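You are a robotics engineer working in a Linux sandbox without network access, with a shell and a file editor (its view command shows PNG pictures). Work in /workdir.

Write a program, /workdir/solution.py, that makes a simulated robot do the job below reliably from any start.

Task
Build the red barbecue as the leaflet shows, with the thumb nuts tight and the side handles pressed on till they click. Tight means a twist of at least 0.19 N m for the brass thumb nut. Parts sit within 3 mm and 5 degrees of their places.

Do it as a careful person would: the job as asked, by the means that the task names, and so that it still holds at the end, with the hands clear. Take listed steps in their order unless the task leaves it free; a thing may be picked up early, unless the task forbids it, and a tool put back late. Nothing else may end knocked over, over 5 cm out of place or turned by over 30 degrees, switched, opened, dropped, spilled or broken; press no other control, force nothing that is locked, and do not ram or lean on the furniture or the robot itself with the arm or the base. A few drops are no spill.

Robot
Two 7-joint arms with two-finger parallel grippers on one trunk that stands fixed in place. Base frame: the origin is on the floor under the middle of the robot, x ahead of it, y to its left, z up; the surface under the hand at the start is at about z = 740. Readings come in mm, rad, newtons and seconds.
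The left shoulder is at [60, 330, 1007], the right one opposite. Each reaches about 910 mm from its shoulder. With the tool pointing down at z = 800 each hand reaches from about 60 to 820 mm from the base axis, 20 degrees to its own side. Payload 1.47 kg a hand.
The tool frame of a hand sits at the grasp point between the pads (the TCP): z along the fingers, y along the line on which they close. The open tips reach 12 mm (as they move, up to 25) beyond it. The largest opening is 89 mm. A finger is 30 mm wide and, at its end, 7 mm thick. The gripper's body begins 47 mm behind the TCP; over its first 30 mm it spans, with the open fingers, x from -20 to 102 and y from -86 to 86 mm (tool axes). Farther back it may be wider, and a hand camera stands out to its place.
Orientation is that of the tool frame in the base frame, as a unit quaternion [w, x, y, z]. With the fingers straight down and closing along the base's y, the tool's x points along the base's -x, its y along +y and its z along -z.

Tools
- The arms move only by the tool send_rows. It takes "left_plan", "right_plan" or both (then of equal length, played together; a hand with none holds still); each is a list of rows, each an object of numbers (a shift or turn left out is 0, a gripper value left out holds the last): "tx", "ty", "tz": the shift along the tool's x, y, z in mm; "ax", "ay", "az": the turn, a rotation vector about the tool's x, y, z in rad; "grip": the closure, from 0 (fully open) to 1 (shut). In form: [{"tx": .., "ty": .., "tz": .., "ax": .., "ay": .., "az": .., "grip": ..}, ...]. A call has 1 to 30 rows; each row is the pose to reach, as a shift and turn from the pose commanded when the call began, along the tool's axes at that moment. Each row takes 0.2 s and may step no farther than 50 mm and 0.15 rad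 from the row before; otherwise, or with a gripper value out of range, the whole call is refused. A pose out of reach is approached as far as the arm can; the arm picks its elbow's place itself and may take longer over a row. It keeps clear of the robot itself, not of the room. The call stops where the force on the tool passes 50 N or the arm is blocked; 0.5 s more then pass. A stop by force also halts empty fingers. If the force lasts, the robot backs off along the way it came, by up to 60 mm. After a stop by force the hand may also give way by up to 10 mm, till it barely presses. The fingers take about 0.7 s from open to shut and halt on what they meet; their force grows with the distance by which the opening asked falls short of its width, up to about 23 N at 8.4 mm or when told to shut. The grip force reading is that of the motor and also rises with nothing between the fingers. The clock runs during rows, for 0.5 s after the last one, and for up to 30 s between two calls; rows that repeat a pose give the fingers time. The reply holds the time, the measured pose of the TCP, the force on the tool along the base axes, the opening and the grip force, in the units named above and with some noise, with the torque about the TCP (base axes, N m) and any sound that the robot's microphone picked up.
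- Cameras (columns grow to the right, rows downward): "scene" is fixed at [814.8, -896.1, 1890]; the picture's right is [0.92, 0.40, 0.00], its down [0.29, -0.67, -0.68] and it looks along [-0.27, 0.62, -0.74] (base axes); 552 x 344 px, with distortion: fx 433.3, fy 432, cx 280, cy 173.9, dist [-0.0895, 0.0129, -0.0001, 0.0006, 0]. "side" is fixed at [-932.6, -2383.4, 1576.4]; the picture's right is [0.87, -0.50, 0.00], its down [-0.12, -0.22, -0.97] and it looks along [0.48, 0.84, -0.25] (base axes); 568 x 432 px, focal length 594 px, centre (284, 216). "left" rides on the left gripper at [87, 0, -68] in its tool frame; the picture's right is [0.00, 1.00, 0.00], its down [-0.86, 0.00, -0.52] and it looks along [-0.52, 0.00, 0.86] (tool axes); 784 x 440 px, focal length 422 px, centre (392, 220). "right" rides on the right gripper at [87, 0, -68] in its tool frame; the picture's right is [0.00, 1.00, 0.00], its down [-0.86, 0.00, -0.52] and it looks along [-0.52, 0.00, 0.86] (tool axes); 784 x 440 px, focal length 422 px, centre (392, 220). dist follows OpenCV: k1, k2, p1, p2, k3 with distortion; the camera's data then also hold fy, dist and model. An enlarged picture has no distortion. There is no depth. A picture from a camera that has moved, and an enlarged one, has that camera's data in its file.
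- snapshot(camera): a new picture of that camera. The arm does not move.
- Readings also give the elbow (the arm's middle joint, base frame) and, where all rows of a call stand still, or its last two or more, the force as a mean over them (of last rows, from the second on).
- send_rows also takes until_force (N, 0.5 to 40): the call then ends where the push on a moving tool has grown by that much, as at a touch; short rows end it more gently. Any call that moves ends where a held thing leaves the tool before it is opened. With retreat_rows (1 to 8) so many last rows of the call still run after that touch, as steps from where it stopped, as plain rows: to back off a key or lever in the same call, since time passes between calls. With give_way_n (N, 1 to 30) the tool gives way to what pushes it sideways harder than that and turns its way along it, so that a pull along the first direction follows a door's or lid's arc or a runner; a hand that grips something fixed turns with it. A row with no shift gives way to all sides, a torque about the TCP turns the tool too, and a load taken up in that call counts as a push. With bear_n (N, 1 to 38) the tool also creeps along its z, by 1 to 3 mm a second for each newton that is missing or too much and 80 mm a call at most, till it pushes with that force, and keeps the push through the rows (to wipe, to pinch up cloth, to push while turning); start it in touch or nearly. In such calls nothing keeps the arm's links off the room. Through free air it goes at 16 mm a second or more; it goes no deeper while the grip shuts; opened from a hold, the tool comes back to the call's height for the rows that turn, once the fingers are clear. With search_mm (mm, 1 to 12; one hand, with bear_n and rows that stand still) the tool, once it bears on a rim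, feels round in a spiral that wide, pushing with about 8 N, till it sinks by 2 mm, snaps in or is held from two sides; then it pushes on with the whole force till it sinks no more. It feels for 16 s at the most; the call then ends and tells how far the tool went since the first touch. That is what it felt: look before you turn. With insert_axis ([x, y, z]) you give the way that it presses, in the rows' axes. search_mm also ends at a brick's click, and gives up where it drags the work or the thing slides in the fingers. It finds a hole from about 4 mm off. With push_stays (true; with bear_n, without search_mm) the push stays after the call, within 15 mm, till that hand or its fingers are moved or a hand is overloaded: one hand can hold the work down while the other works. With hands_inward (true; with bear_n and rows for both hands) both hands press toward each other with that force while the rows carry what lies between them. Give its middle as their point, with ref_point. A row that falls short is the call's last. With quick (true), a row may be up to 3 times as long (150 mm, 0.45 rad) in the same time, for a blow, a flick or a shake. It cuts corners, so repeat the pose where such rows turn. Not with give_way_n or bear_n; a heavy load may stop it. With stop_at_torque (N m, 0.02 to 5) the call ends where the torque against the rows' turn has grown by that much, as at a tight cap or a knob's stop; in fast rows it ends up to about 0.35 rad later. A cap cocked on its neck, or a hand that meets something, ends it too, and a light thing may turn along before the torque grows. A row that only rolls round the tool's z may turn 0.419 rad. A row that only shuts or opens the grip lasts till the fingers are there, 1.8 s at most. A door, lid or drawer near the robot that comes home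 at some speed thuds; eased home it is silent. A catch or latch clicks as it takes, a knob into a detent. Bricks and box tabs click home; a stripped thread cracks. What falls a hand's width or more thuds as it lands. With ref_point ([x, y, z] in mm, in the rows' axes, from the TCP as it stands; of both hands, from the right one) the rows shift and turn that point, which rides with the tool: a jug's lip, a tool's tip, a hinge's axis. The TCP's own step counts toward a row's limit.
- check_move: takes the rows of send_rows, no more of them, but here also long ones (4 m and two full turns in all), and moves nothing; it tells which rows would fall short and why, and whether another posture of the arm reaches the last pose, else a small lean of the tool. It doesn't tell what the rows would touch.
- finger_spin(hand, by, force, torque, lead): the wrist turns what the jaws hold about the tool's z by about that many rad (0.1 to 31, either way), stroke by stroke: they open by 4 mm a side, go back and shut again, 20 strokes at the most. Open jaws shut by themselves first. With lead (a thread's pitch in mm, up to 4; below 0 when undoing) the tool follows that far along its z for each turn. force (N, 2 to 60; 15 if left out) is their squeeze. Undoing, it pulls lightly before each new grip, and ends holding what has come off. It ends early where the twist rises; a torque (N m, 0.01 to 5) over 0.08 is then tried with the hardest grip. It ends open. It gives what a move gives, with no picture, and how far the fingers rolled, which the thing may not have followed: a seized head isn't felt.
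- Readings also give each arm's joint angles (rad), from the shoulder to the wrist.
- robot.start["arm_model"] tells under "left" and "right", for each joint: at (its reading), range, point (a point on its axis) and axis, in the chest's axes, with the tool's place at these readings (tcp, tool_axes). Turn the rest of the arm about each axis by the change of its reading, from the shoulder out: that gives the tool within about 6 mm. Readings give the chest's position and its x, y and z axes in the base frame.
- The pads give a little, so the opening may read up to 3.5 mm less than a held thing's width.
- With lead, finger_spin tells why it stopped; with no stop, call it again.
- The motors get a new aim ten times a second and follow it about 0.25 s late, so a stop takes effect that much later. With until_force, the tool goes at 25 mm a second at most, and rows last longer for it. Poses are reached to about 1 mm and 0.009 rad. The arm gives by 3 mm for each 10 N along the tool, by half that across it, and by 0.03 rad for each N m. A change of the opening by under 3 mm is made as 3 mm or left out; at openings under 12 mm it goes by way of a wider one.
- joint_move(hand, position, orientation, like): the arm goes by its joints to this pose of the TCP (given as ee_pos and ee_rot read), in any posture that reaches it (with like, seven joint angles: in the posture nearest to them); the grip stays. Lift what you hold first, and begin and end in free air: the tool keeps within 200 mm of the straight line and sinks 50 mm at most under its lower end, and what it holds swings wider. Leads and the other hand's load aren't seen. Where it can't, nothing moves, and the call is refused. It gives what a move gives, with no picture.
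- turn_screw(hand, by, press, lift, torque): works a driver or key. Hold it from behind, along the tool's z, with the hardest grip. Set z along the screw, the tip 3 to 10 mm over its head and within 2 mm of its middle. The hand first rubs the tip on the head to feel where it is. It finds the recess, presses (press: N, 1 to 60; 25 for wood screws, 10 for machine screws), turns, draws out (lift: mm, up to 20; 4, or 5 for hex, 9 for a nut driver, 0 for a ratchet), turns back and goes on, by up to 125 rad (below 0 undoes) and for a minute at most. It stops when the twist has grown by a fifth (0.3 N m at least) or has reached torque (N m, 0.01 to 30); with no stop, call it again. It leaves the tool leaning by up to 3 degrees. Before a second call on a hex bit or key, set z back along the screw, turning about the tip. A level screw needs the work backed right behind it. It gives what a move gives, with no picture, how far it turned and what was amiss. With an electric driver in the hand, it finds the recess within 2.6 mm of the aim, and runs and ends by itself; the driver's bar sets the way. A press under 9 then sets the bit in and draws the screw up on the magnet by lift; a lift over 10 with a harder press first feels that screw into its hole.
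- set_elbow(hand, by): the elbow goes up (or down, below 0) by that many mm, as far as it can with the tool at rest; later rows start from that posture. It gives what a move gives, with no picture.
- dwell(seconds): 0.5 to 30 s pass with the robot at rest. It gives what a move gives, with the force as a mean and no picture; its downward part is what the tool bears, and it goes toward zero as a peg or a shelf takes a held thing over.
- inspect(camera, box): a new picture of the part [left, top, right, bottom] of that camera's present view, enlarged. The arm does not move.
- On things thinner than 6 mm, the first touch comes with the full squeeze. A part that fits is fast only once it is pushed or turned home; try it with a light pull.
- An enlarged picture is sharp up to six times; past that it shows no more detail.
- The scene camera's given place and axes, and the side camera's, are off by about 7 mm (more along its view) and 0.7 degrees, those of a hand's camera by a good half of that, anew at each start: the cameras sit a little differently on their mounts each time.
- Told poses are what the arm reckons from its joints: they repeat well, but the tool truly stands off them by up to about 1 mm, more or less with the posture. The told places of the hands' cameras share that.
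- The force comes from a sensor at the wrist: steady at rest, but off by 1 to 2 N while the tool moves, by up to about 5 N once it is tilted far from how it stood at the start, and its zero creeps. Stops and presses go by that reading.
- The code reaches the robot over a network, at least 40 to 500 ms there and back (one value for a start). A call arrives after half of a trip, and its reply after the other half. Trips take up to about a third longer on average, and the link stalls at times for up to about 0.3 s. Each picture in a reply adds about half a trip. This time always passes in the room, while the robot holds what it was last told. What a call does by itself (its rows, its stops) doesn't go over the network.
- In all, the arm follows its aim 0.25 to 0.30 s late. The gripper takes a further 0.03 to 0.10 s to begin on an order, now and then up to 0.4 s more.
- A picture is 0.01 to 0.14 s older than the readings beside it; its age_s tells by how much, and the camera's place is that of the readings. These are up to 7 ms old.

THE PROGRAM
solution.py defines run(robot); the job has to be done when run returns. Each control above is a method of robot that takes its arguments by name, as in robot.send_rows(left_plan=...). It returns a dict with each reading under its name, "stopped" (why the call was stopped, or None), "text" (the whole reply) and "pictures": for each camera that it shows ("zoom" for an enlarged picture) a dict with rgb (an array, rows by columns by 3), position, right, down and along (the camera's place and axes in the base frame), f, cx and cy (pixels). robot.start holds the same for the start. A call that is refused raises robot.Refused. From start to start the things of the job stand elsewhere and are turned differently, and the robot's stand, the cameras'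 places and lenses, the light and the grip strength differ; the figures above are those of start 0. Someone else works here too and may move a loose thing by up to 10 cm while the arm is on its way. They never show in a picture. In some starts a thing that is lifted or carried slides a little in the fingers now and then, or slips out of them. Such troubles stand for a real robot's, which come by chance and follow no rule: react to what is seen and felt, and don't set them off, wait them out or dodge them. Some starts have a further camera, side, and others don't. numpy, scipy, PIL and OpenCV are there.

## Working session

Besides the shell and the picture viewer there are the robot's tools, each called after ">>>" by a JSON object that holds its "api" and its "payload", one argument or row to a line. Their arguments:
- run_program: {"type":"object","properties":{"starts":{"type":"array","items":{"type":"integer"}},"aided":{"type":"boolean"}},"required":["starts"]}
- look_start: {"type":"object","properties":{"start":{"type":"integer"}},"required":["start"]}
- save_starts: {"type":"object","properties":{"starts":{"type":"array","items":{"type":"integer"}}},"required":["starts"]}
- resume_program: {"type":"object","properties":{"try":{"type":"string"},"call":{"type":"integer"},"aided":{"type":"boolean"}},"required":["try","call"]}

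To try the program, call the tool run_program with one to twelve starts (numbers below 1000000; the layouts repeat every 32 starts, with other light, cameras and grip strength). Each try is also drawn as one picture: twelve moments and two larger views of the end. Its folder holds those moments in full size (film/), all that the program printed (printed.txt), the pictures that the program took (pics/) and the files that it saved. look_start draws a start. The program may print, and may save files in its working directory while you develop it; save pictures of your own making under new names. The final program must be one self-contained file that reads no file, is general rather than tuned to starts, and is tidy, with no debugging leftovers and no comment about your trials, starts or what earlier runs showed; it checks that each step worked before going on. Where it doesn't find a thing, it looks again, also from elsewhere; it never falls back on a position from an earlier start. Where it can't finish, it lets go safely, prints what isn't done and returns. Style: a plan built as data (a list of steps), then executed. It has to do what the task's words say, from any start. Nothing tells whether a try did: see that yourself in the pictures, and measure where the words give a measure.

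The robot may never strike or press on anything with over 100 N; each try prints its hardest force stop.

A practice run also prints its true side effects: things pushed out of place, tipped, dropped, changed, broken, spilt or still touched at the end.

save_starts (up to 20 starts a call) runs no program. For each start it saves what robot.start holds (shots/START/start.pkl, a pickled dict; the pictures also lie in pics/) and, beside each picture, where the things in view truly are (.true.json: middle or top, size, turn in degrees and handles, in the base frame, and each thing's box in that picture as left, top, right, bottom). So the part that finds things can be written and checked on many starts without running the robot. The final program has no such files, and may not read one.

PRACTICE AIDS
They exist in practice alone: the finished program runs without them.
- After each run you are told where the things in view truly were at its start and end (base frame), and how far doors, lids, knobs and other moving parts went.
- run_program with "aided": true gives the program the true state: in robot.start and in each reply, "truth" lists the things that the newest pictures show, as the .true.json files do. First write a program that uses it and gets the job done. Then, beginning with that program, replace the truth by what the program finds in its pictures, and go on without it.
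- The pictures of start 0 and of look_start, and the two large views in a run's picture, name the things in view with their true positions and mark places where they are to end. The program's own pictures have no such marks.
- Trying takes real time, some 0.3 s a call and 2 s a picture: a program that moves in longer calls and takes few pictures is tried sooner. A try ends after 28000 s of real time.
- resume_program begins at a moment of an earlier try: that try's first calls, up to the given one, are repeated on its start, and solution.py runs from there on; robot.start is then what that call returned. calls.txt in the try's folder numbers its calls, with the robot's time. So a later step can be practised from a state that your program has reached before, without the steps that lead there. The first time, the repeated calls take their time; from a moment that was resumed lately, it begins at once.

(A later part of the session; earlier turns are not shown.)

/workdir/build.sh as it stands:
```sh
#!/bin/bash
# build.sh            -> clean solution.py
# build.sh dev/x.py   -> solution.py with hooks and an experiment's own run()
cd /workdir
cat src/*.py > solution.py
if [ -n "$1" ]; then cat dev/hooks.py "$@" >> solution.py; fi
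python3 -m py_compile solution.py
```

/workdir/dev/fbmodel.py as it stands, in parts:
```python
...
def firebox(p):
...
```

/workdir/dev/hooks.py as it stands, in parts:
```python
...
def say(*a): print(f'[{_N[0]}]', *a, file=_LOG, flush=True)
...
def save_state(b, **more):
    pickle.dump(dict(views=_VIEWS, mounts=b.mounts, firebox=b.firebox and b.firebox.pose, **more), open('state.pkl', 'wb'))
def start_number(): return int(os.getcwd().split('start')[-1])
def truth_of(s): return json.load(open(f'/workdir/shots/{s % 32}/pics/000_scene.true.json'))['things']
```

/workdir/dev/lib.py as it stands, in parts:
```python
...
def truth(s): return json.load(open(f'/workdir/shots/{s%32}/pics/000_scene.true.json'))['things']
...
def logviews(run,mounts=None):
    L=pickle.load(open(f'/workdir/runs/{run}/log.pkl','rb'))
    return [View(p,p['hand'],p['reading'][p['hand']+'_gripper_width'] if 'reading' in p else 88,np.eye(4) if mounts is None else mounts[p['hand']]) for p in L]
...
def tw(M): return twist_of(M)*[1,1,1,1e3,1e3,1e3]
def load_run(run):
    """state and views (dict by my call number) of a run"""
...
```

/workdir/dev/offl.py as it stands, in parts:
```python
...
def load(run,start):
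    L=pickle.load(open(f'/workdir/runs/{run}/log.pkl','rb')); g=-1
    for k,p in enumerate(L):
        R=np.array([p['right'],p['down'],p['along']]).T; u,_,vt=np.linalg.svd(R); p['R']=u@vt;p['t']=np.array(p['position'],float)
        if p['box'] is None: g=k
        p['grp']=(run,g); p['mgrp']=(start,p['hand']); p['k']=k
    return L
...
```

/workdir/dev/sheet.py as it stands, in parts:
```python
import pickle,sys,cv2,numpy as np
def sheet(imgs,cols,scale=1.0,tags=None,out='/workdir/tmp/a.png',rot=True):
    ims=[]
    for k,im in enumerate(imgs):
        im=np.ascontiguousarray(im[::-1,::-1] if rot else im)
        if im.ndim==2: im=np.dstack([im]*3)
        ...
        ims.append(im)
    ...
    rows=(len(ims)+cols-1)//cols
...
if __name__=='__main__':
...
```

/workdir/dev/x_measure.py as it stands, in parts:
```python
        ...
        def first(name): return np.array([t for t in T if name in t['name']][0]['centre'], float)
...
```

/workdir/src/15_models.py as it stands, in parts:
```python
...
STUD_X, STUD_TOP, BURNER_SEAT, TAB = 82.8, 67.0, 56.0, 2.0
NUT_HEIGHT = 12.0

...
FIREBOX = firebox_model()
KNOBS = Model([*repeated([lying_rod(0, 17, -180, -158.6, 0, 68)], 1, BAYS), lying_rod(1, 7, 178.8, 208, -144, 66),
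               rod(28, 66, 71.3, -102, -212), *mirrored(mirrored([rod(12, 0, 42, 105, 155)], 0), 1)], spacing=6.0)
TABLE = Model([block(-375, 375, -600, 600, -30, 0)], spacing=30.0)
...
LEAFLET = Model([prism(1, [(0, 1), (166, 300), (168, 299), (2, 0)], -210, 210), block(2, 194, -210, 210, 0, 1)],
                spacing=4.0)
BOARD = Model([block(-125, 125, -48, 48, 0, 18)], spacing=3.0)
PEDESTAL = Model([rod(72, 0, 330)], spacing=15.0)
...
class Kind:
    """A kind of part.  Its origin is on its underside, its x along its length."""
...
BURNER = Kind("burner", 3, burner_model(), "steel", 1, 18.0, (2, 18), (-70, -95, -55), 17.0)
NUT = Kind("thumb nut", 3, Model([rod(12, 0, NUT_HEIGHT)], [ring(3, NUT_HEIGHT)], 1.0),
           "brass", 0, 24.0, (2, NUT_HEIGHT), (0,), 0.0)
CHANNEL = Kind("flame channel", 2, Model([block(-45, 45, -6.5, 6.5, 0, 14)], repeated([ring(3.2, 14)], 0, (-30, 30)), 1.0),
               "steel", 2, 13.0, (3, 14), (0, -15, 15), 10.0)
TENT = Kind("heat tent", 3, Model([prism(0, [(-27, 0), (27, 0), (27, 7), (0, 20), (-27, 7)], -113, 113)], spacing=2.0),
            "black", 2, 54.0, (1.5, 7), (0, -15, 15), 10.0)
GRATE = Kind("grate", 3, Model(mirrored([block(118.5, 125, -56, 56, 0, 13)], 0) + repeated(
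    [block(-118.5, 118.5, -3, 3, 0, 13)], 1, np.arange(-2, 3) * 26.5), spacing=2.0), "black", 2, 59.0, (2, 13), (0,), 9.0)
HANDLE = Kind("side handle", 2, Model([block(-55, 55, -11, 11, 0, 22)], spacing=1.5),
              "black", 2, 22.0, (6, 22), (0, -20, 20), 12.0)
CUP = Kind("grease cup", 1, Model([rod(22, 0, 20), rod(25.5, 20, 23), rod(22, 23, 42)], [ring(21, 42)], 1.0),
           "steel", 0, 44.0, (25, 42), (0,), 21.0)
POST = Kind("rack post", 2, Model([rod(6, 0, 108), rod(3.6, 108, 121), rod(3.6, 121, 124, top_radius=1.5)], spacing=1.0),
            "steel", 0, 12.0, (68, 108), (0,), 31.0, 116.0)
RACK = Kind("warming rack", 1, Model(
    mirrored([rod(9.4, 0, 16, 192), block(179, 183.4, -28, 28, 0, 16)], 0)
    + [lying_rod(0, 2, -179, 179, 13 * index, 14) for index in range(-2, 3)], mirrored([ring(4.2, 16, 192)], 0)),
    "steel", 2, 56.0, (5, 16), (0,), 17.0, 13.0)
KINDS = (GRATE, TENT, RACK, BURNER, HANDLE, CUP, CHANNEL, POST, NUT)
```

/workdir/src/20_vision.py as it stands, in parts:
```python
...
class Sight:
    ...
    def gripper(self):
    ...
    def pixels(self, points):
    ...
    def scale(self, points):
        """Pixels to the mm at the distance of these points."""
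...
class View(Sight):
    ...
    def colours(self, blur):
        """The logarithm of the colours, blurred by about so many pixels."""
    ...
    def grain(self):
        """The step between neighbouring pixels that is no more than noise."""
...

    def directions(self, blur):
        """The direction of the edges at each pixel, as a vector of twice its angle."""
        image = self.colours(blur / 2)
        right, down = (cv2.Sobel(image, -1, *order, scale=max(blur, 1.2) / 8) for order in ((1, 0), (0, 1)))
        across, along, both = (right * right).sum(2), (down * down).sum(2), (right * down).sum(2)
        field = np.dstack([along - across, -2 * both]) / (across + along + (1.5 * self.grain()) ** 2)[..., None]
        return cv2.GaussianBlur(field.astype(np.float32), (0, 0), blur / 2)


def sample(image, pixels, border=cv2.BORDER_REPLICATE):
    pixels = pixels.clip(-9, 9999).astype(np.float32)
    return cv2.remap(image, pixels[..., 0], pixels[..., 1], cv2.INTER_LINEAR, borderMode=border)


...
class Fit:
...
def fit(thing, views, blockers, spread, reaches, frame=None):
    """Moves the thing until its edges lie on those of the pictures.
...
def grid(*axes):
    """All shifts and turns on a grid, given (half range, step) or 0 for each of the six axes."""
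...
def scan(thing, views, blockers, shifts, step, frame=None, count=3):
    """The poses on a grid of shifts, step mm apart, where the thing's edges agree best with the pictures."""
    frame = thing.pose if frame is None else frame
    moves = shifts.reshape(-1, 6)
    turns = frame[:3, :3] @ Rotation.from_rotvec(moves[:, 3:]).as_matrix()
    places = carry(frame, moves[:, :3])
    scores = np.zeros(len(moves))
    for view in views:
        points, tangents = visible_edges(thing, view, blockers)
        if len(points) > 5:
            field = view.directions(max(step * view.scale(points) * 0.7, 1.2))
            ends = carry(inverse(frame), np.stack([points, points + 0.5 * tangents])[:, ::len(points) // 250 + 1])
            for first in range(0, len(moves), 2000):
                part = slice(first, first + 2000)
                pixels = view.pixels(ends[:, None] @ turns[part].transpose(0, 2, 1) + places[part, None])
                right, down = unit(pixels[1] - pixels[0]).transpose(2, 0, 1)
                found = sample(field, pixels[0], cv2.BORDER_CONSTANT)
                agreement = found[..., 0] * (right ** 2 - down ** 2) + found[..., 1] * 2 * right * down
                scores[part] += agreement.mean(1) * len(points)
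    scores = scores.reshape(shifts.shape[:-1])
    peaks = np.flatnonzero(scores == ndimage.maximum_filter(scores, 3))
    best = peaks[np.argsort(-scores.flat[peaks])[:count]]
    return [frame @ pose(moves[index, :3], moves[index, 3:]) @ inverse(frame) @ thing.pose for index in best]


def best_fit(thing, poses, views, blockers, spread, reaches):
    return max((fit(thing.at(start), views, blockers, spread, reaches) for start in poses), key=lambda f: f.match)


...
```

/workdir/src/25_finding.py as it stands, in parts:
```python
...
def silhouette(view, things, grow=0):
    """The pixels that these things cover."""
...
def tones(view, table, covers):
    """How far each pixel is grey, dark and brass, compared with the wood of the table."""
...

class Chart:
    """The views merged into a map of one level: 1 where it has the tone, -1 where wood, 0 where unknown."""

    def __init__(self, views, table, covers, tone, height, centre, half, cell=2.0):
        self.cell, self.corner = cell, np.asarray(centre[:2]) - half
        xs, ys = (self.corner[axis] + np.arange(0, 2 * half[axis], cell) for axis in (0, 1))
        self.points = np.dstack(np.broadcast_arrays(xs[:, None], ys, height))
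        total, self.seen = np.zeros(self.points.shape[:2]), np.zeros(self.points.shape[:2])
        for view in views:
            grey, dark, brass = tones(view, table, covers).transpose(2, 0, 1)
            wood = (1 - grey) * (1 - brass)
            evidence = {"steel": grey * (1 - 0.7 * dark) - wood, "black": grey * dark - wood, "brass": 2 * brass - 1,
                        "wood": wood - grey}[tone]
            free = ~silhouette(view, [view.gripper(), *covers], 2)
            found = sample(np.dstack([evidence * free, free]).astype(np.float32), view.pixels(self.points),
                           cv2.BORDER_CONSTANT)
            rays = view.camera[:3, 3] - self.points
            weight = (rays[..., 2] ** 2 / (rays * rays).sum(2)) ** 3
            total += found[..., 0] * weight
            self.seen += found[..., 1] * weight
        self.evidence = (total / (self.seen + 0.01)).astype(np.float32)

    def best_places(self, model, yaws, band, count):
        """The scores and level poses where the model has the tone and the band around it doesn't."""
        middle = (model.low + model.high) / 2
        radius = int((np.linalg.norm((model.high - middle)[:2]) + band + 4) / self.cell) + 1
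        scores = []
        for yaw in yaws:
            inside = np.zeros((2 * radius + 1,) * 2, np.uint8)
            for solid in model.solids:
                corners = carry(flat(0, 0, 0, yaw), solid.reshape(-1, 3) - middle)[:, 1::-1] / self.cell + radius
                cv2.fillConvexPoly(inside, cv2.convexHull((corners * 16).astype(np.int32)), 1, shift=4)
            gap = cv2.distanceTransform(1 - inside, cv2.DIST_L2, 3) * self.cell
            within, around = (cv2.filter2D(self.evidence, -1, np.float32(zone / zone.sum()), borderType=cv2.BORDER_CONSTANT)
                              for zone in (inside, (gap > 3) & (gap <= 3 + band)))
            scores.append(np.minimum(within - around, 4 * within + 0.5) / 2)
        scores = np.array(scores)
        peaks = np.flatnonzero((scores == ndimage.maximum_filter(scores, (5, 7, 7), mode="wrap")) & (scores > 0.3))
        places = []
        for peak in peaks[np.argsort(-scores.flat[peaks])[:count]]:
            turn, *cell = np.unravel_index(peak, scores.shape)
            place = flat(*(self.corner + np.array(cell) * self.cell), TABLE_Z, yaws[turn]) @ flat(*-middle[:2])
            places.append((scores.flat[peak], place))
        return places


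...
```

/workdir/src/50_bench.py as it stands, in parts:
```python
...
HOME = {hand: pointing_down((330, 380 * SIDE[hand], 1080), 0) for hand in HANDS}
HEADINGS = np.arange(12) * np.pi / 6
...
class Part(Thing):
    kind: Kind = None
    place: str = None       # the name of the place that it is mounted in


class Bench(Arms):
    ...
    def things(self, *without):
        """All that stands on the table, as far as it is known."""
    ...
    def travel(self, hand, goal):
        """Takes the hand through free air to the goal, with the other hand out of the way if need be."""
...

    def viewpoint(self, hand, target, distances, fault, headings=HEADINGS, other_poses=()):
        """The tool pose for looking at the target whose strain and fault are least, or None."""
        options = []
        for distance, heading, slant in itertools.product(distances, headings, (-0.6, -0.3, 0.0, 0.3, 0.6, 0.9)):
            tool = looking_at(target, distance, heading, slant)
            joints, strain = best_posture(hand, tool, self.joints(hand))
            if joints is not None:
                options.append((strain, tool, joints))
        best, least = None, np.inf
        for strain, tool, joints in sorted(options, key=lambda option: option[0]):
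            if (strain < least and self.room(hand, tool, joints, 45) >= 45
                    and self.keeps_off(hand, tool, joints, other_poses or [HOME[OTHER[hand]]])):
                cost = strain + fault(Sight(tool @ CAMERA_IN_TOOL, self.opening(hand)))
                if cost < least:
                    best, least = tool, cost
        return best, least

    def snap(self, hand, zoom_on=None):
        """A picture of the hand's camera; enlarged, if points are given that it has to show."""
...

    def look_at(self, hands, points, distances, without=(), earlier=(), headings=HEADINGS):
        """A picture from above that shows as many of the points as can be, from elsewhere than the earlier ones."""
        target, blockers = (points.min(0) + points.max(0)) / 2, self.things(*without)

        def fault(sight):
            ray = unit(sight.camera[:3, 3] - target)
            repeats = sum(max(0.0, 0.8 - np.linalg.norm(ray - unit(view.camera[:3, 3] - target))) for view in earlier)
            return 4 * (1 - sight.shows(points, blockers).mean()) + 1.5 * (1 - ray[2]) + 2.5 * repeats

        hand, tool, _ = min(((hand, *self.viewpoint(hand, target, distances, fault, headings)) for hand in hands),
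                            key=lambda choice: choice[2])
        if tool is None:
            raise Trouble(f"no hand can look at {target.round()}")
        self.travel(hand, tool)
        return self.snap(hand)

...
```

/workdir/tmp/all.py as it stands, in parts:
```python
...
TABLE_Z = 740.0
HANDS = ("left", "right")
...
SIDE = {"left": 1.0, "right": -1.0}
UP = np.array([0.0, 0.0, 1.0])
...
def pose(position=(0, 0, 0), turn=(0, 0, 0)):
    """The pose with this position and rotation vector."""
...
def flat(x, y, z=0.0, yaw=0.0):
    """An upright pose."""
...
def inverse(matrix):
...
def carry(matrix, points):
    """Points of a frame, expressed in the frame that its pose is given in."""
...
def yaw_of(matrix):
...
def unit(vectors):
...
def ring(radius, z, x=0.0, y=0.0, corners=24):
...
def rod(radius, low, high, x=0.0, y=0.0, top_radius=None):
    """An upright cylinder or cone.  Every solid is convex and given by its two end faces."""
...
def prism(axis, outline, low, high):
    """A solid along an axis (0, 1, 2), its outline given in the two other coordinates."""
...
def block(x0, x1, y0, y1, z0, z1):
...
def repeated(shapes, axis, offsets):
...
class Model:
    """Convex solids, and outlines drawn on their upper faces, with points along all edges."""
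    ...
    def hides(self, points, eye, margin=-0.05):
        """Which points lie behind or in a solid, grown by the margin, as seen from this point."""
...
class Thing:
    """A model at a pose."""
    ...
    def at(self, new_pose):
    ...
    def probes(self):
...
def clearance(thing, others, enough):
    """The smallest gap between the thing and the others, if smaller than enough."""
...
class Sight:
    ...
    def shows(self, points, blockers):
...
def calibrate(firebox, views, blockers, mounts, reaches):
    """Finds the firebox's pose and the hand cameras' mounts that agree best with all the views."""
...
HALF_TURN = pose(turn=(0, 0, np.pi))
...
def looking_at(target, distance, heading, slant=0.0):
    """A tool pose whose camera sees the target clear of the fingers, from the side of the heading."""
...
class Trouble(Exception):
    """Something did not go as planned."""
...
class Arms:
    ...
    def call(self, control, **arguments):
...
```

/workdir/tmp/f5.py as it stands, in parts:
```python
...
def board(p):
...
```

View /workdir/tmp/a.png

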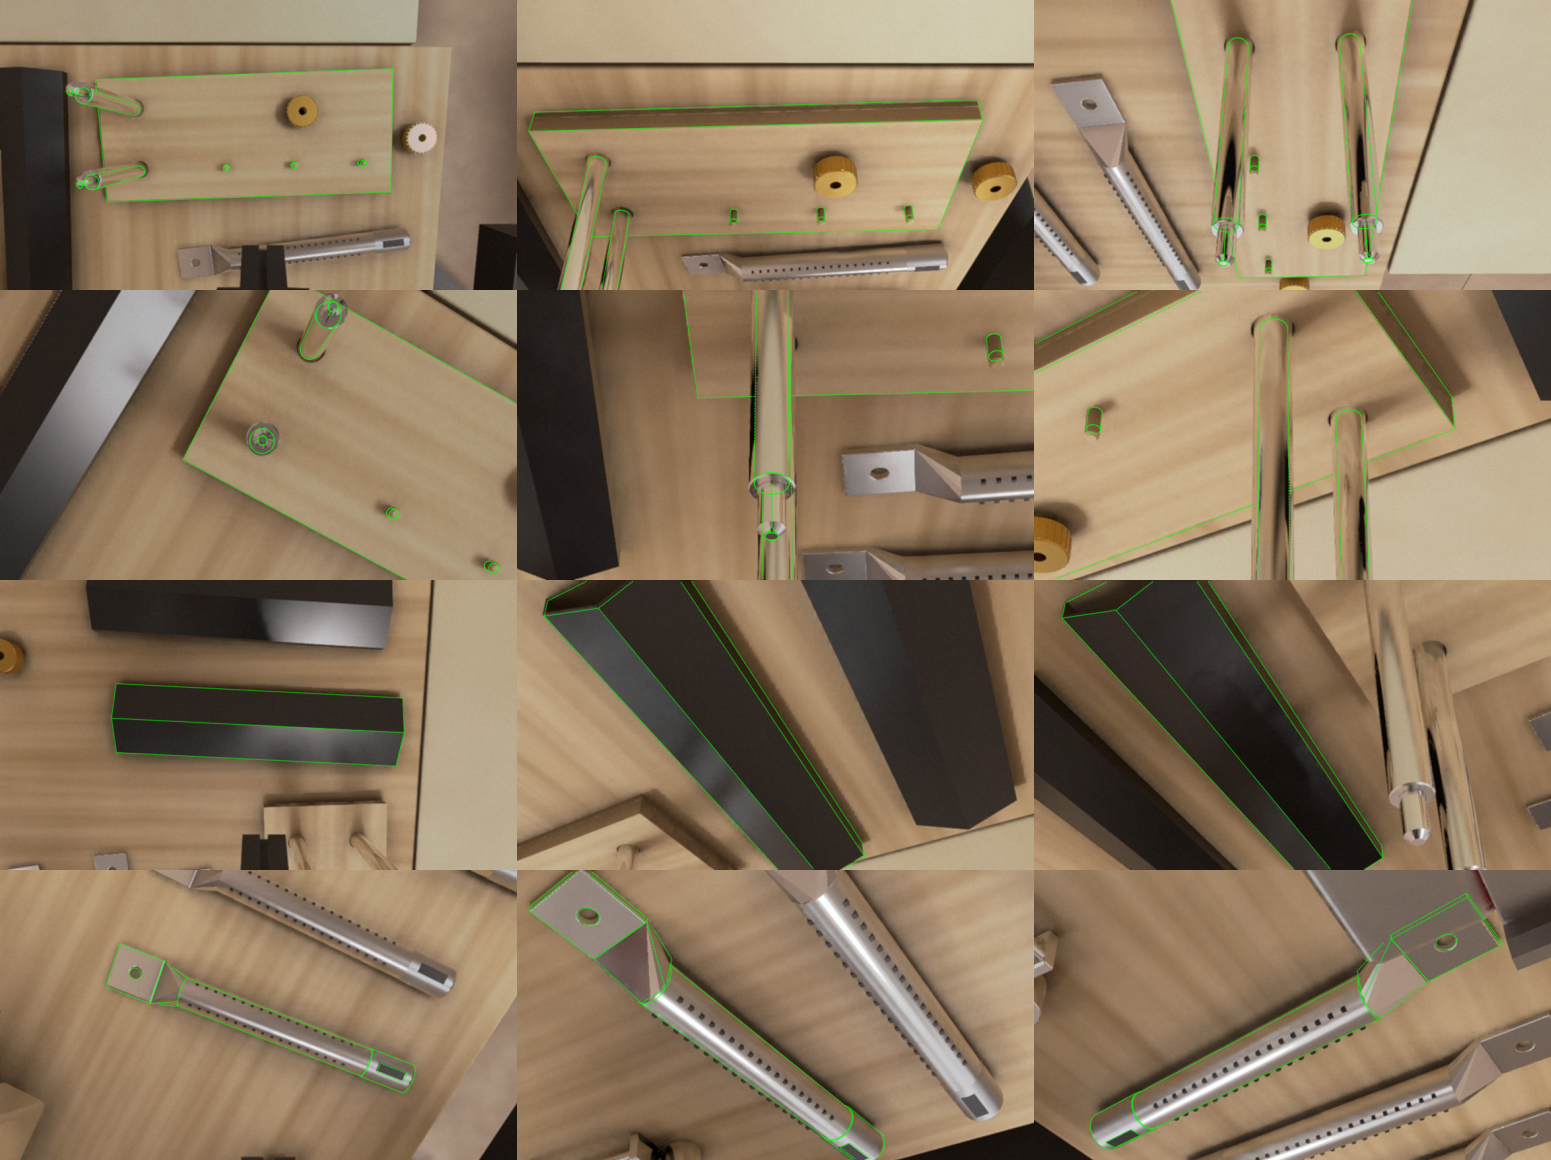

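```bash
cd /workdir
python3 - <<'E'
s=open('src/15_models.py').read()
s=s.replace("NUT_HEIGHT = 12.0","NUT_HEIGHT = 15.0")
s=s.replace("BOARD = Model([block(-125, 125, -48, 48, 0, 18)], spacing=3.0)",
"BOARD = Model([block(-120, 120, -50, 50, 0, 14), *repeated([rod(2.4, 14, 22, -39, 25)], 0, (-56, 0, 56))], spacing=2.0)\nBOARD_HOLES = (flat(90, 25, 4), flat(90, -25, 4))")
s=s.replace('''Model([rod(12, 0, NUT_HEIGHT)], [ring(3, NUT_HEIGHT)], 1.0),
           "brass", 0, 24.0, (2, NUT_HEIGHT), (0,), 0.0)''','''Model([rod(6, 0, 4), rod(12, 4, NUT_HEIGHT)], [ring(3, NUT_HEIGHT)], 1.0),
           "brass", 0, 24.0, (5, NUT_HEIGHT), (0,), 0.0, 18.0)''')
s=s.replace("(27, 7), (0, 20), (-27, 7)]","(27, 8.6), (0, 20), (-27, 8.6)]").replace('54.0, (1.5, 7)','54.0, (1.5, 8.6)')
s=s.replace('''HANDLE = Kind("side handle", 2, Model([block(-55, 55, -11, 11, 0, 22)], spacing=1.5),
              "black", 2, 22.0, (6, 22), (0, -20, 20), 12.0)''','''HANDLE = Kind("side handle", 2, Model([block(-56, 56, -11, 11, 0, 13), prism(0, [
    (-12.2, 14), (12.2, 14), (12.2, 19.8), (11.3, 21.9), (9.2, 22.8), (-9.2, 22.8), (-11.3, 21.9), (-12.2, 19.8)], -57.4, 57.4)]),
    "black", 2, 24.4, (8, 20), (0, -20, 20), 12.0)''')
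s=s.replace("Model([rod(22, 0, 20), rod(25.5, 20, 23), rod(22, 23, 42)], [ring(21, 42)], 1.0)","Model([rod(19, 0, 3, top_radius=22), rod(22, 3, 24), rod(25.5, 24, 26), rod(22, 26, 42)],\n                                  [ring(21, 42)], 1.0)").replace('44.0, (25, 42), (0,), 21.0)','44.0, (28, 42), (0,), 24.0)')
open('src/15_models.py','w').write(s)

s=open('src/25_finding.py').read()
a=s.index("class Chart:"); 
s=s[:a]+'''class Chart:
    """A map of one level, into which the views are merged."""

    def __init__(self, height, centre, half, cell=2.0):
        self.cell, self.corner = cell, np.asarray(centre[:2]) - half
        xs, ys = (self.corner[axis] + np.arange(0, 2 * half[axis], cell) for axis in (0, 1))
        self.points = np.dstack(np.broadcast_arrays(xs[:, None], ys, height))

    def flattened(self, view, image):
        return sample(image.astype(np.float32), view.pixels(self.points), cv2.BORDER_CONSTANT)

    def merged(self, views, covers, layer):
        """The mean of each view's layer where nothing covers it, steep views counting most; else 0."""
        total, seen = 0.0, 0.01
        for view in views:
            rays = view.camera[:3, 3] - self.points
            free = cv2.erode(self.flattened(view, ~silhouette(view, [view.gripper(), *covers], 2)), None)
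            weight = free * (rays[..., 2] ** 2 / (rays * rays).sum(2)) ** 3
            total, seen = total + layer(view) * weight, seen + weight
        return np.float32(total / seen)

    def tone(self, views, table, covers, tone):
        """1 where the level has the tone, -1 where it is bare."""
        def layer(view):
            grey, dark, brass = self.flattened(view, tones(view, table, covers)).transpose(2, 0, 1)
            wood = (1 - grey) * (1 - brass)
            return {"steel": grey * (1 - 0.7 * dark) - wood, "black": grey * dark - wood, "brass": 2 * brass - 1,
                    "wood": wood - grey}[tone]
        return self.merged(views, covers, layer)

    def edges(self, views, covers):
        """The direction of the level's edges, as two maps of a vector of twice their angle."""
        return self.merged(views, covers, lambda view: edge_directions(
            self.flattened(view, view.colours(0.6)), 1.5, view.grain()).transpose(2, 0, 1))

    def stencil(self, model, yaw, band):
        """How far each cell round the model's middle is from the model, seen from above."""
        middle = (model.low + model.high) / 2
        radius = int((np.linalg.norm((model.high - middle)[:2]) + band + 4) / self.cell) + 1
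        outside = np.ones((2 * radius + 1,) * 2, np.uint8)
        for solid in model.solids:
            corners = carry(flat(0, 0, 0, yaw), solid.reshape(-1, 3) - middle)[:, 1::-1] / self.cell + radius
            cv2.fillConvexPoly(outside, cv2.convexHull((corners * 16).astype(np.int32)), 0, shift=4)
        return cv2.distanceTransform(outside, cv2.DIST_L2, 3) * self.cell

    def best_places(self, model, yaws, score, least, count):
        """The best scores, and the poses on the table that have them; score gives a map for each yaw."""
        scores = np.array([score(yaw) for yaw in yaws])
        peaks = np.flatnonzero((scores == ndimage.maximum_filter(scores, (5, 7, 7), mode="wrap")) & (scores > least))
        places = []
        for peak in peaks[np.argsort(-scores.flat[peaks])[:count]]:
            turn, *cell = np.unravel_index(peak, scores.shape)
            middle = flat(*(self.corner + np.array(cell) * self.cell), TABLE_Z, yaws[turn])
            places.append((scores.flat[peak], middle @ flat(*-(model.low + model.high)[:2] / 2)))
        return places

    def places_by_tone(self, model, yaws, tone, band, count):
        """Where the model has the tone and the band round it doesn't."""
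        def score(yaw):
            gap = self.stencil(model, yaw, band)
            within, around = (correlate(tone, zone / zone.sum()) for zone in (gap == 0, (gap > 3) & (gap <= 3 + band)))
            return np.minimum(within - around, 4 * within + 0.5) / 2
        return self.best_places(model, yaws, score, 0.25, count)

    def places_by_outline(self, model, yaws, edges, count):
        """Where the model's outline runs along edges."""
        def score(yaw):
            outline = edge_directions(np.float32(self.stencil(model, yaw, 6) == 0)[..., None], 1.5, 0.1)
            return sum(correlate(edges[axis], outline[..., axis]) for axis in (0, 1)) / np.hypot(*outline.T).sum()
        return self.best_places(model, yaws, score, 0.1, count)


def correlate(chart, stencil):
    return cv2.filter2D(chart, -1, np.float32(stencil), borderType=cv2.BORDER_CONSTANT)


ON_TABLE = np.array([5.0, 5.0, 0.5, 0.004, 0.004, 0.08])


def find_lying(kind, count, views, table, covers, centre, half):
    """The poses of up to so many parts of this kind that rest on the table, the surest first."""
    model = kind.model
    chart = Chart(TABLE_Z + (kind.seen_at or 0.6 * model.high[2]), centre, half)
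    length = model.high[0] - model.low[0]
    yaws = np.arange(0, 2 * np.pi / kind.turns, np.pi / max(24, length // 6)) if kind.turns else [0.0]
    places = chart.places_by_tone(model, yaws, chart.tone(views, table, covers, kind.tone), 6, 3 * count + 1)
    if kind is NUT:
        return [place for _, place in places[:count]]
    spread = ON_TABLE * (1, 1, 1, 1, 1, kind.turns > 0)
    fits = [(score, fit(Thing(model, place), views, covers, spread, (4, 2, 1))) for score, place in places]
    found = []
    for score, result in sorted(fits, key=lambda pair: -pair[0] * pair[1].match ** 2):
        thing = Thing(model, result.pose)
        if result.match > 0.35 and score * result.match > 0.2 and clearance(thing, found, 1.0) >= 1.0:
            found.append(thing)
    return [thing.pose for thing in found[:count]]


def find_board(views, covers, centre, half):
    """The fit of the board that the posts stand in."""
    chart = Chart(TABLE_Z + 14, centre, half)
    places = chart.places_by_outline(BOARD, np.arange(60) * np.pi / 60, chart.edges(views, covers), 6)
    stand = Model(BOARD.solids + [carry(hole, solid) for hole in BOARD_HOLES for solid in POST.model.solids])
    poses = [place @ turn for _, place in places for turn in (np.eye(4), HALF_TURN)]
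    return best_fit(Thing(stand, np.eye(4)), poses, views, covers, ON_TABLE, (3, 1.5))
'''
open('src/25_finding.py','w').write(s)
s=open('src/20_vision.py').read()
a=s.index("    def directions(self, blur):"); b=s.index("def sample(")
s=s[:a].rstrip()+'''


def edge_directions(image, blur, grain):
    """The direction of the edges at each pixel, as a vector of twice its angle."""
    right, down = (np.atleast_3d(cv2.Sobel(image, -1, *order, scale=blur / 8)) for order in ((1, 0), (0, 1)))
    across, along, both = (right * right).sum(2), (down * down).sum(2), (right * down).sum(2)
    directions = np.dstack([along - across, -2 * both]) / (across + along + (1.5 * grain) ** 2)[..., None]
    return cv2.GaussianBlur(directions.astype(np.float32), (0, 0), blur / 2)


'''+s[b:]
s=s.replace('''            field = view.directions(max(step * view.scale(points) * 0.7, 1.2))
''','''            blur = max(step * view.scale(points) * 0.7, 1.2)
            directions = edge_directions(view.colours(blur / 2), blur, view.grain())
''').replace("found = sample(field, pixels[0]","found = sample(directions, pixels[0]")
s=s.replace("return max((fit(thing.at(start), views, blockers, spread, reaches) for start in poses), key=lambda f: f.match)","fits = [fit(thing.at(start), views, blockers, spread, reaches) for start in poses]\n    return max(fits, key=lambda result: result.match, default=Fit(thing.pose))")
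open('src/20_vision.py','w').write(s)
E
cat > tmp/det.py <<'E'
import sys; sys.path.insert(0,'/workdir/dev')
from lib import *
cal=pickle.load(open('/workdir/tmp/cal.pkl','rb'))
NAME={'short burner tube':BURNER,'short heat tent':TENT,'narrow iron grate':GRATE,'flame channel':CHANNEL,'rack post':POST,'warming rack':RACK,'grease cup':CUP}
out={}
for s in eval(sys.argv[1]):
    V=logviews(f'007_start{s}',cal[s][1]); fb=Thing(FIREBOX,cal[s][0]); t0=time.time()
    table=Thing(TABLE,flat(fb.pose[0,3]+30,fb.pose[1,3],740)); covers=[fb,Thing(KNOBS,fb.pose)]
    ch=Chart(740,table.pose[:3,3],(520,750),5)
    sc,table.pose=ch.places_by_tone(TABLE,np.arange(-.1,.11,.02),ch.tone(V,table,covers,'wood'),40,1)[0]
    l=Thing(LEAFLET,table.pose@flat(160,0)); c=scan(l,V,[fb],grid((60,4),(60,4),0,0,0,(0.12,0.02)),4)
    g=best_fit(l,c,V,[fb],(10,10,0,0,0,.02),(6,3,1.5)); l.pose=g.pose; covers.append(l)
    print(s,'table %.2f'%sc,tw(table.pose)[[0,1,5]],'leaf %.2f'%g.match,end=' ')
    parts=[]
    def err(kind,T):
        mid=carry(T,(kind.model.low+kind.model.high)/2)
        return min([np.linalg.norm(mid[:2]-t['centre'][:2]) for t in truth(s) if NAME.get(t['name']) is kind]+[99])
    for kind in KINDS:
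        print(kind.name[-4:],end=' ')
        if kind is POST:
            t1=time.time(); bd=find_board(V,covers,table.pose[:3,3]-(0,60,0),(390,680)); F=[bd.pose@h for h in BOARD_HOLES]; print('%.2f %.0fs'%(bd.match,time.time()-t1),end=' ')
        else: F=find_lying(kind,kind.count+1,V,table,covers,table.pose[:3,3]-(0,60,0),(390,680))
        for n,T in enumerate(F):
            print(('EXTRA ' if n==kind.count else '')+('%.0f'%err(kind,T) if kind not in (NUT,HANDLE) else str(T[:2,3].round().astype(int)) if kind is NUT else '.'),end=' ')
            if n<kind.count: t=Thing(kind.model,T); covers.append(t); parts.append((kind.name,T))
        if len(F)<kind.count: print('MISSING',end=' ')
    print('%.0fs'%(time.time()-t0)); out[s]=(table.pose,l.pose,bd.pose,parts)
pickle.dump(out,open('/workdir/tmp/det.pkl','wb'))
E
python3 tmp/det.py "range(64,76)"
```

```text
64 table 0.50 [558.94 222.91   0.  ] leaf 0.56 rate 2 1 1 tent 1 1 0 rack 0 rner 1 1 0 ndle . .  cup 2 nnel 1 1 EXTRA 99 post 0.58 2s 2 2  nut [ 255 -339] [ 215 -193] MISSING 17s
65 table 0.45 [609.79 -27.2    0.  ] leaf 0.65 rate 1 1 0 tent 1 1 2 rack 1 rner 0 0 MISSING ndle . .  cup 1 nnel 1 1 EXTRA 99 post 0.39 3s 99 99  nut [ 638 -293] [ 360 -571] MISSING 17s
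66 table 0.48 [556.92 122.08   0.  ] leaf 0.56 rate 1 1 1 tent 1 2 0 rack 1 rner 0 0 MISSING ndle . .  cup 1 nnel 0 0 EXTRA 99 post 0.52 3s 1 1  nut [ 291 -458] [ 207 -216] [ 335 -398] 20s
67 table 0.45 [609.19  71.8    0.  ] leaf 0.64 rate 1 1 1 tent 1 1 2 rack 1 rner 2 1 MISSING ndle . .  cup 2 nnel 0 1 EXTRA 99 post 0.58 3s 2 2  nut [ 403 -438] [ 303 -494] [ 257 -158] 19s
68 table 0.50 [608.05  73.7    0.  ] leaf 0.65 rate 2 2 2 tent 1 1 0 rack 2 rner 1 1 1 ndle . .  cup 0 nnel 2 2 EXTRA 99 post 0.64 3s 1 1  nut [ 410 -392] [ 576 -198] [ 368 -150] 18s
69 table 0.48 [555.52  25.6    0.  ] leaf 0.66 rate 1 1 1 tent 1 1 2 rack 1 rner 0 1 3 ndle . .  cup 1 nnel 1 99 EXTRA 99 post 0.61 3s 2 2  nut [ 338 -550] [ 254 -208] [ 516 -284] 19s
70 table 0.47 [558.14  74.89   0.  ] leaf 0.64 rate 3 2 2 tent 2 1 1 rack 2 rner 1 1 0 ndle . .  cup 1 nnel 1 2 EXTRA 99 post 0.28 3s 99 99  nut [ 316 -463] [ 276 -141] MISSING 17s
71 table 0.49 [557.74  72.84   0.  ] leaf 0.55 rate 1 0 0 tent 1 1 0 rack 0 rner 1 1 MISSING ndle . .  cup 1 nnel 99 0 EXTRA 99 post 0.40 3s 99 99  nut [ 518 -199] [ 288 -167] [ 276 -467] 18s
72 table 0.44 [607.42 -27.64   0.  ] leaf 0.58 rate 1 1 0 tent 2 2 1 rack 0 rner 1 1 MISSING ndle . .  cup 1 nnel 1 99 EXTRA 99 post 0.66 4s 1 1  nut [ 445 -586] [ 263 -208] [ 289 -260] 25s
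73 table 0.47 [608.8  124.59   0.  ] leaf 0.60 rate 2 0 0 tent 1 1 0 rack 1 rner 1 0 1 ndle . .  cup 1 nnel 1 1 EXTRA 99 post 0.61 3s 0 0  nut [ 349 -413] [ 351 -135] [ 297 -175] 23s
74 table 0.49 [553.24 174.19   0.  ] leaf 0.61 rate 0 0 7 tent 2 2 1 rack 1 rner 0 2 MISSING ndle . .  cup 2 nnel 1 6 EXTRA 99 post 0.55 3s 2 2  nut [ 263 -344] [ 205 -352] [ 345 -340] 23s
75 table 0.49 [553.91  76.95   0.  ] leaf 0.66 rate 1 1 1 tent 1 1 1 rack 2 rner 1 1 1 ndle . .  cup 1 nnel 1 1 EXTRA 99 post 0.37 3s 99 99  nut [ 578 -509] [ 208 -317] [ 312 -431] 22s
```

```bash
cd /workdir && cat > tmp/g.py <<'E'
import sys; sys.path.insert(0,'/workdir/dev')
from lib import *
cal=pickle.load(open('/workdir/tmp/cal.pkl','rb')); D=pickle.load(open('/workdir/tmp/det.pkl','rb'))
K={k.name:k for k in KINDS}; ims=[]
for s in eval(sys.argv[1]):
    V=logviews(f'007_start{s}',cal[s][1]); fb=Thing(FIREBOX,cal[s][0]); table=Thing(TABLE,D[s][0])
    ch=Chart(752,table.pose[:3,3]-(100,350,0),(300,330),1.3)
    rgb=ch.merged(V,[fb],lambda v:ch.flattened(v,v.rgb).transpose(2,0,1)).transpose(1,2,0).astype(np.uint8).copy()
    t=ch.tone(V,table,[fb],'steel'); e=ch.edges(V,[fb])
    for n,T in D[s][3]+[('b',D[s][2])]:
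        m=K[n].model if n in K else BOARD
        P=(carry(T,m.points[::3])[:,:2]-ch.corner)/ch.cell
        for p in P: cv2.circle(rgb,(int(p[1]),int(p[0])),0,(0,255,0),-1)
    ims+=[rgb,(t*127+128).astype(np.uint8),(np.hypot(*e)*255).astype(np.uint8)]
sheet(ims,3,1.0)
E
python3 tmp/g.py "(65,70,72)"
```

```text
(no output)
```

View /workdir/tmp/a.png

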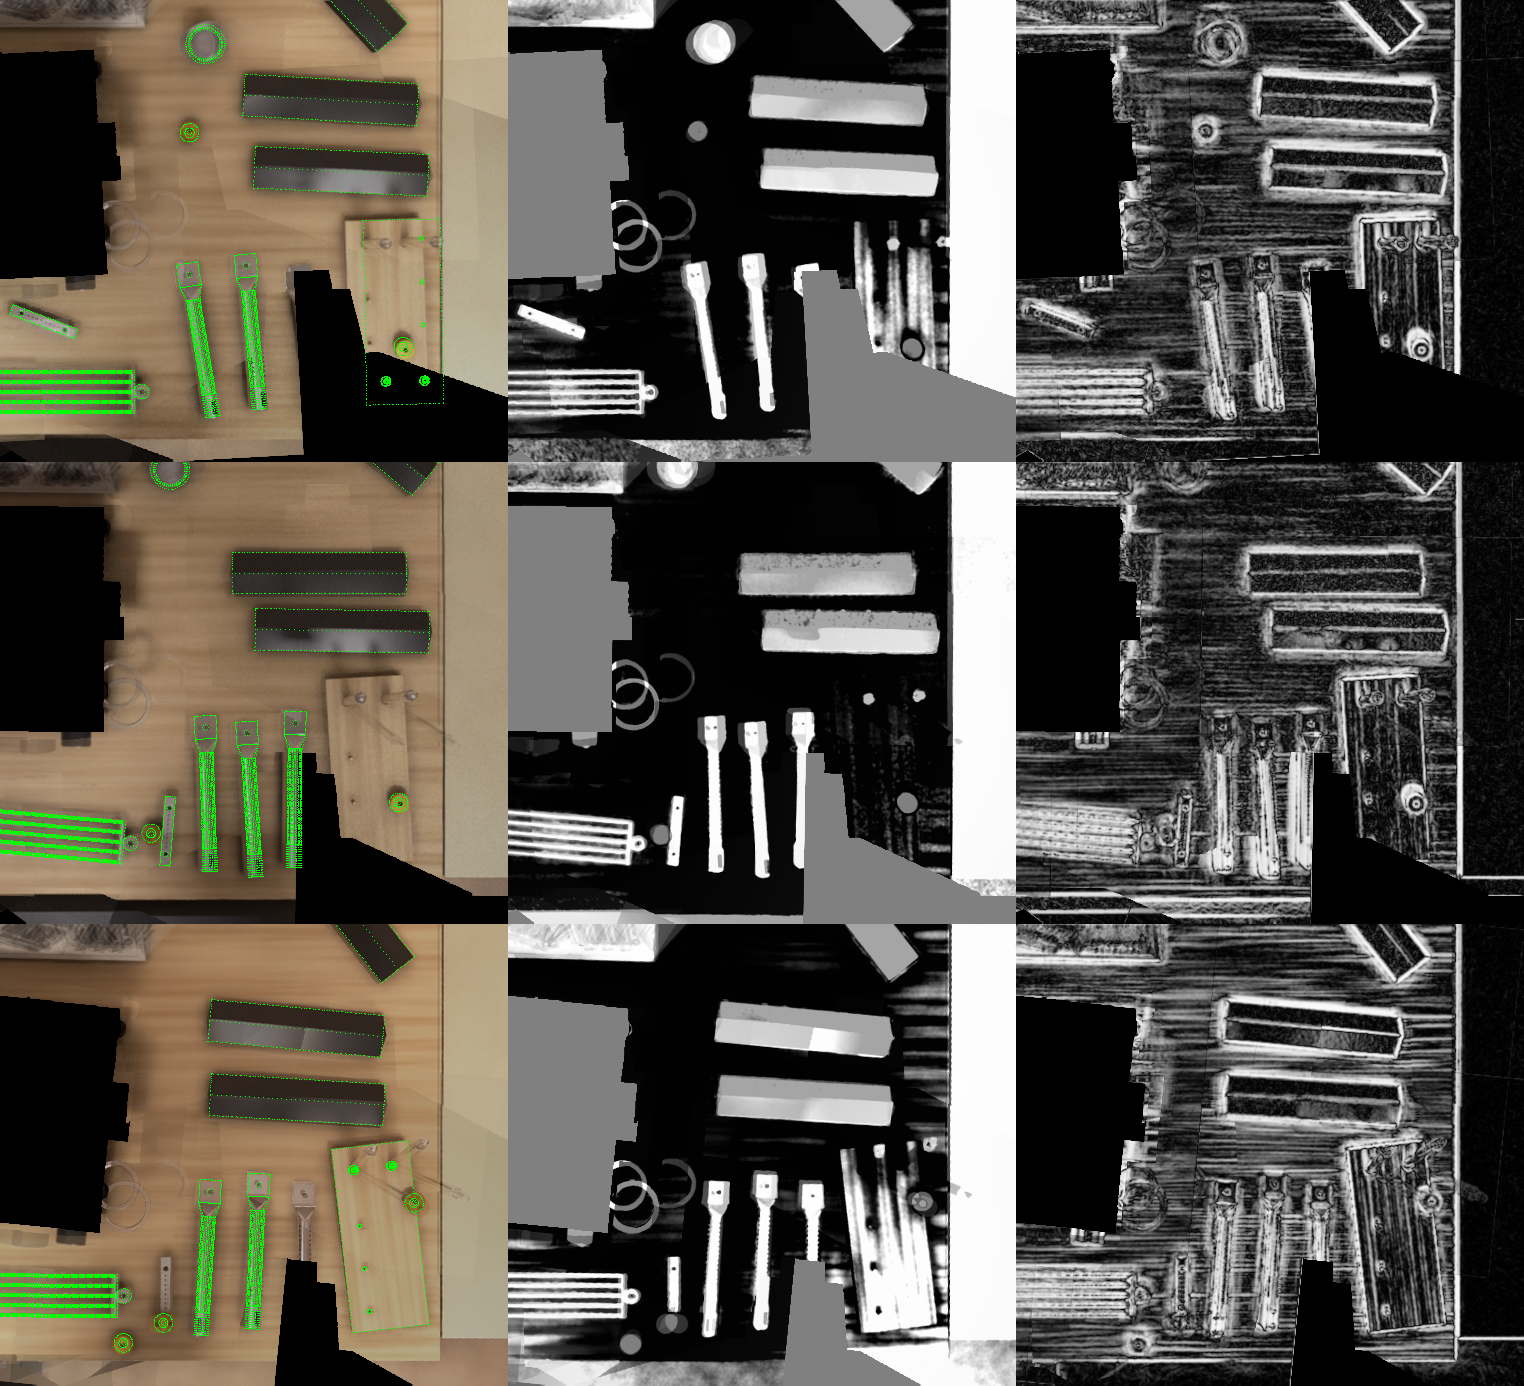

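```bash
cd /workdir && python3 - <<'E'
s=open('src/50_bench.py').read()
a=s.index("    def look_at(self")
s=s[:a].rstrip()+'\n'
s=s.replace('''    kind: Kind = None
    place: str = None       # the name of the place that it is mounted in
''','''    kind: Kind = None
    mounted: bool = False
''')
open('src/50_bench.py','w').write(s)
E
cat > src/60_survey.py <<'E'


# ---------------------------------------------------------------------------------------------
# Knowing where everything is
# ---------------------------------------------------------------------------------------------

def area(centre, half, z, step=30.0):
    """Points on a level rectangle."""
    xs, ys = (np.linspace(middle - size, middle + size, int(2 * size / step) + 2) for middle, size in zip(centre, half))
    return np.array([(x, y, z) for x in xs for y in ys])


class Surveyor(Bench):
    """Finds the things on the table, and finds them again when they have moved."""

    def look(self, target, distances, fault, hands=HANDS, headings=HEADINGS, zoom_on=None):
        """A picture of the target from where the fault is least."""
        choices = [(hand, *self.viewpoint(hand, target, distances, fault, headings))
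                   for hand in hands if hand not in self.held]
        hand, tool, _ = min(choices, key=lambda choice: choice[2])
        if tool is None:
            raise Trouble(f"no hand can look at {target.round()}")
        self.travel(hand, tool)
        return self.snap(hand, zoom_on)

    def look_round(self, part, count, earlier=()):
        """Enlarged pictures of a part from different sides."""
        target, blockers, views = part.middle(), self.things(part), list(earlier)
        points = part.probes()[::len(part.model.probes) // 60 + 1]
        size = np.linalg.norm(part.model.high - part.model.low)

        def fault(sight):
            ray = unit(sight.camera[:3, 3] - target)
            repeats = sum(max(0.0, 0.8 - np.linalg.norm(ray - unit(view.camera[:3, 3] - target))) for view in views)
            return 5 * (1 - sight.shows(points, blockers).mean()) + (1 - ray[2]) + 2.5 * repeats

        for _ in range(count):
            views.append(self.look(target, (270 + size / 3,), fault, zoom_on=surroundings(points, 35)))
        return views

    def cover(self, views, points, enough):
        """Adds pictures to the views until all these points have been seen well enough from above."""
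        blockers = [thing for thing in self.things() if thing not in self.parts]

        def worth(sight):
            return sight.shows(points, blockers) * unit(sight.camera[:3, 3] - points)[:, 2] ** 2

        hidden = np.any([thing.model.hides(carry(inverse(thing.pose), points), 1e5 * UP, 12) for thing in blockers], 0)
        lack = np.where(hidden, 0, enough - sum(map(worth, views))).clip(0)
        near = np.exp(-(cdist(points, points) / 120) ** 2)
        while (near @ lack ** 2).max() > 0.8:
            worst = np.argmax(near @ lack ** 2)
            target, total = points[worst], lack.sum()
            focus = lack * (0.3 + near[worst])
            hand = "left" if target[1] > 0 else "right"
            views.append(self.look(target, (400,), lambda sight: 6 * (1 - worth(sight) @ focus / focus.sum()), [hand]))
            lack = (lack - worth(views[-1])).clip(0)
            if lack.sum() > total - 3:
                lack[near[worst] > 0.4] = 0
        return views

    def find_firebox(self, spots):
        """Looks for the firebox from above these spots in turn; gives the picture that showed it."""
        for hand, spot in itertools.product(HANDS, spots):
            self.travel(hand, looking_at((*spot, TABLE_Z), 470, 0, -0.1))
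            view, guess = self.snap(hand), Thing(FIREBOX, flat(*spot, TABLE_Z))
            poses = scan(guess, [view], [], grid((150, 10), (200, 10), 0, 0, 0, (0.4, 0.05)), 10, count=4)
            found = best_fit(guess, poses, [view], [], (10, 10, 8, 0.01, 0.01, 0.05), (8, 4, 2, 1))
            if found.match > 0.45:
                self.firebox = Thing(FIREBOX, flat(*found.pose[:2, 3], TABLE_Z, yaw_of(found.pose)))
                return view
        raise Trouble("the firebox isn't to be seen")

    def calibrate_cameras(self, views):
        for reaches in ((6, 3, 1.5), (1.5, 0.7)):
            if calibrate(self.firebox, views, [], self.mounts, reaches) < 4:
                raise Trouble("the cameras could not be calibrated on the firebox")

    def find_table_and_leaflet(self, views):
        covers = self.things(self.leaflet)
        chart = Chart(TABLE_Z, self.table.pose[:3, 3], (520, 750), 5)
        wood = chart.tone(views, self.table, covers, "wood")
        for _, self.table.pose in chart.places_by_tone(TABLE, np.arange(-5, 6) * 0.02, wood, 40, 1):
            self.leaflet.pose = self.table.pose @ flat(160, 0)
        poses = scan(self.leaflet, views, covers, grid((80, 4), (80, 4), 0, 0, 0, (0.12, 0.02)), 4)
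        self.leaflet.pose = best_fit(self.leaflet, poses, views, covers, (10, 10, 0, 0, 0, 0.02), (6, 3, 1.5)).pose

    def missing(self, kind):
        return kind.count - sum(part.kind is kind for part in self.parts)

    def find_parts(self, views):
        """Adds the parts that are still missing and that the views show on the table."""
        centre, half = self.table.pose[:3, 3], TABLE.high[:2] + (15, 100)
        for kind in filter(self.missing, KINDS):
            if kind is not POST:
                poses = find_lying(kind, self.missing(kind), views, self.table, self.things(self.board), centre, half)
            else:
                found = find_board(views, self.things(self.board), centre, half)
                poses = [found.pose @ hole for hole in BOARD_HOLES if found.match > 0.42]
                self.board = Thing(BOARD, found.pose) if poses else None
            self.parts += [Part(kind.model, place, kind) for place in poses]

    def survey(self):
        """Finds the firebox, calibrates both cameras on it, and finds all the other things."""
        self.call("send_rows", left_plan=[{"grip": 1.0}], right_plan=[{"grip": 1.0}])
        self.go_home()
        views = [self.find_firebox(((560, 90), (520, 230), (560, -60)))]
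        self.leaflet = Thing(LEAFLET, self.firebox.pose @ flat(150, 0))
        self.table = Thing(TABLE, flat(*self.firebox.pose[:2, 3], TABLE_Z))
        for hand, heading in itertools.product(HANDS, (np.pi / 2, -np.pi / 2)):
            points = carry(self.firebox.pose, area((0, 40 * SIDE[hand]), (120, 140), 90))
            views.append(self.look(points.mean(0), (300, 380), lambda sight: 4 * (1 - sight.shows(points, []).mean()),
                                   [hand], heading + np.array([-0.4, 0, 0.4])))
        self.cover(views, carry(self.table.pose, area((20, 0), TABLE.high[:2] - 20, 10, 40)), 1.0)
        self.calibrate_cameras(views)
        self.find_table_and_leaflet(views)
        for enough in (1.4, 2.8, 4.2):
            self.cover(views, carry(self.table.pose, area((0, 0), TABLE.high[:2] - 10, 10, 40)), enough)
            self.find_parts(views)
            if not any(map(self.missing, KINDS)):
                break
        return views


def surroundings(points, margin):
    """The corners of a box round the points."""
    return np.array(list(itertools.product(*zip(points.min(0) - margin, points.max(0) + margin))))
E
python3 - <<'E'
s=open('/workdir/src/50_bench.py').read()
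s=s.replace('''    def viewpoint(self''','''    def go_home(self):
        for hand in sorted(HANDS, key=lambda hand: -SIDE[hand] * self.aim[hand][1, 3]):
            self.travel(hand, HOME[hand])

    def viewpoint(self''')
open('/workdir/src/50_bench.py','w').write(s)
E
cat > dev/x_survey.py <<'E'

NAME={'short burner tube':BURNER,'short heat tent':TENT,'narrow iron grate':GRATE,'flame channel':CHANNEL,'rack post':POST,'warming rack':RACK,'grease cup':CUP}
def run(robot):
    b = Surveyor(robot); t0 = time.time()
    try:
        V = b.survey(); T = truth_of(start_number())
        err = lambda p: min([np.linalg.norm(p.middle()[:2] - t['centre'][:2]) for t in T if NAME.get(t['name']) is p.kind] + [-1] * (p.kind in (NUT, HANDLE)))
        say('RESULT', len(V), 'views', '%.0fs cpu %.0f' % (time.time() - t0, time.process_time()), ' '.join(f'{p.kind.name[-4:]}:{err(p):.0f}' for p in b.parts), 'missing', [k.name for k in KINDS if b.missing(k)])
        groups = []
        for p in b.parts:
            if p.kind is NUT:
                groups.append((p.pose, [v.n for v in b.look_round(p, 2)]))
        save_state(b, groups=groups, survey=[v.n for v in V])
    except Exception:
        say(traceback.format_exc()); save_state(b)
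E
python3 - <<'E'
s=open('/workdir/dev/hooks.py').read()
s=s.replace("firebox=b.firebox and b.firebox.pose, **more)","firebox=b.firebox and b.firebox.pose, table=b.table and b.table.pose, leaflet=b.leaflet and b.leaflet.pose, board=b.board and b.board.pose, parts=[(p.kind.name, p.pose, p.mounted) for p in b.parts], **more)")
open('/workdir/dev/hooks.py','w').write(s)
E
./build.sh dev/x_survey.py
```

```text
(no output)
```

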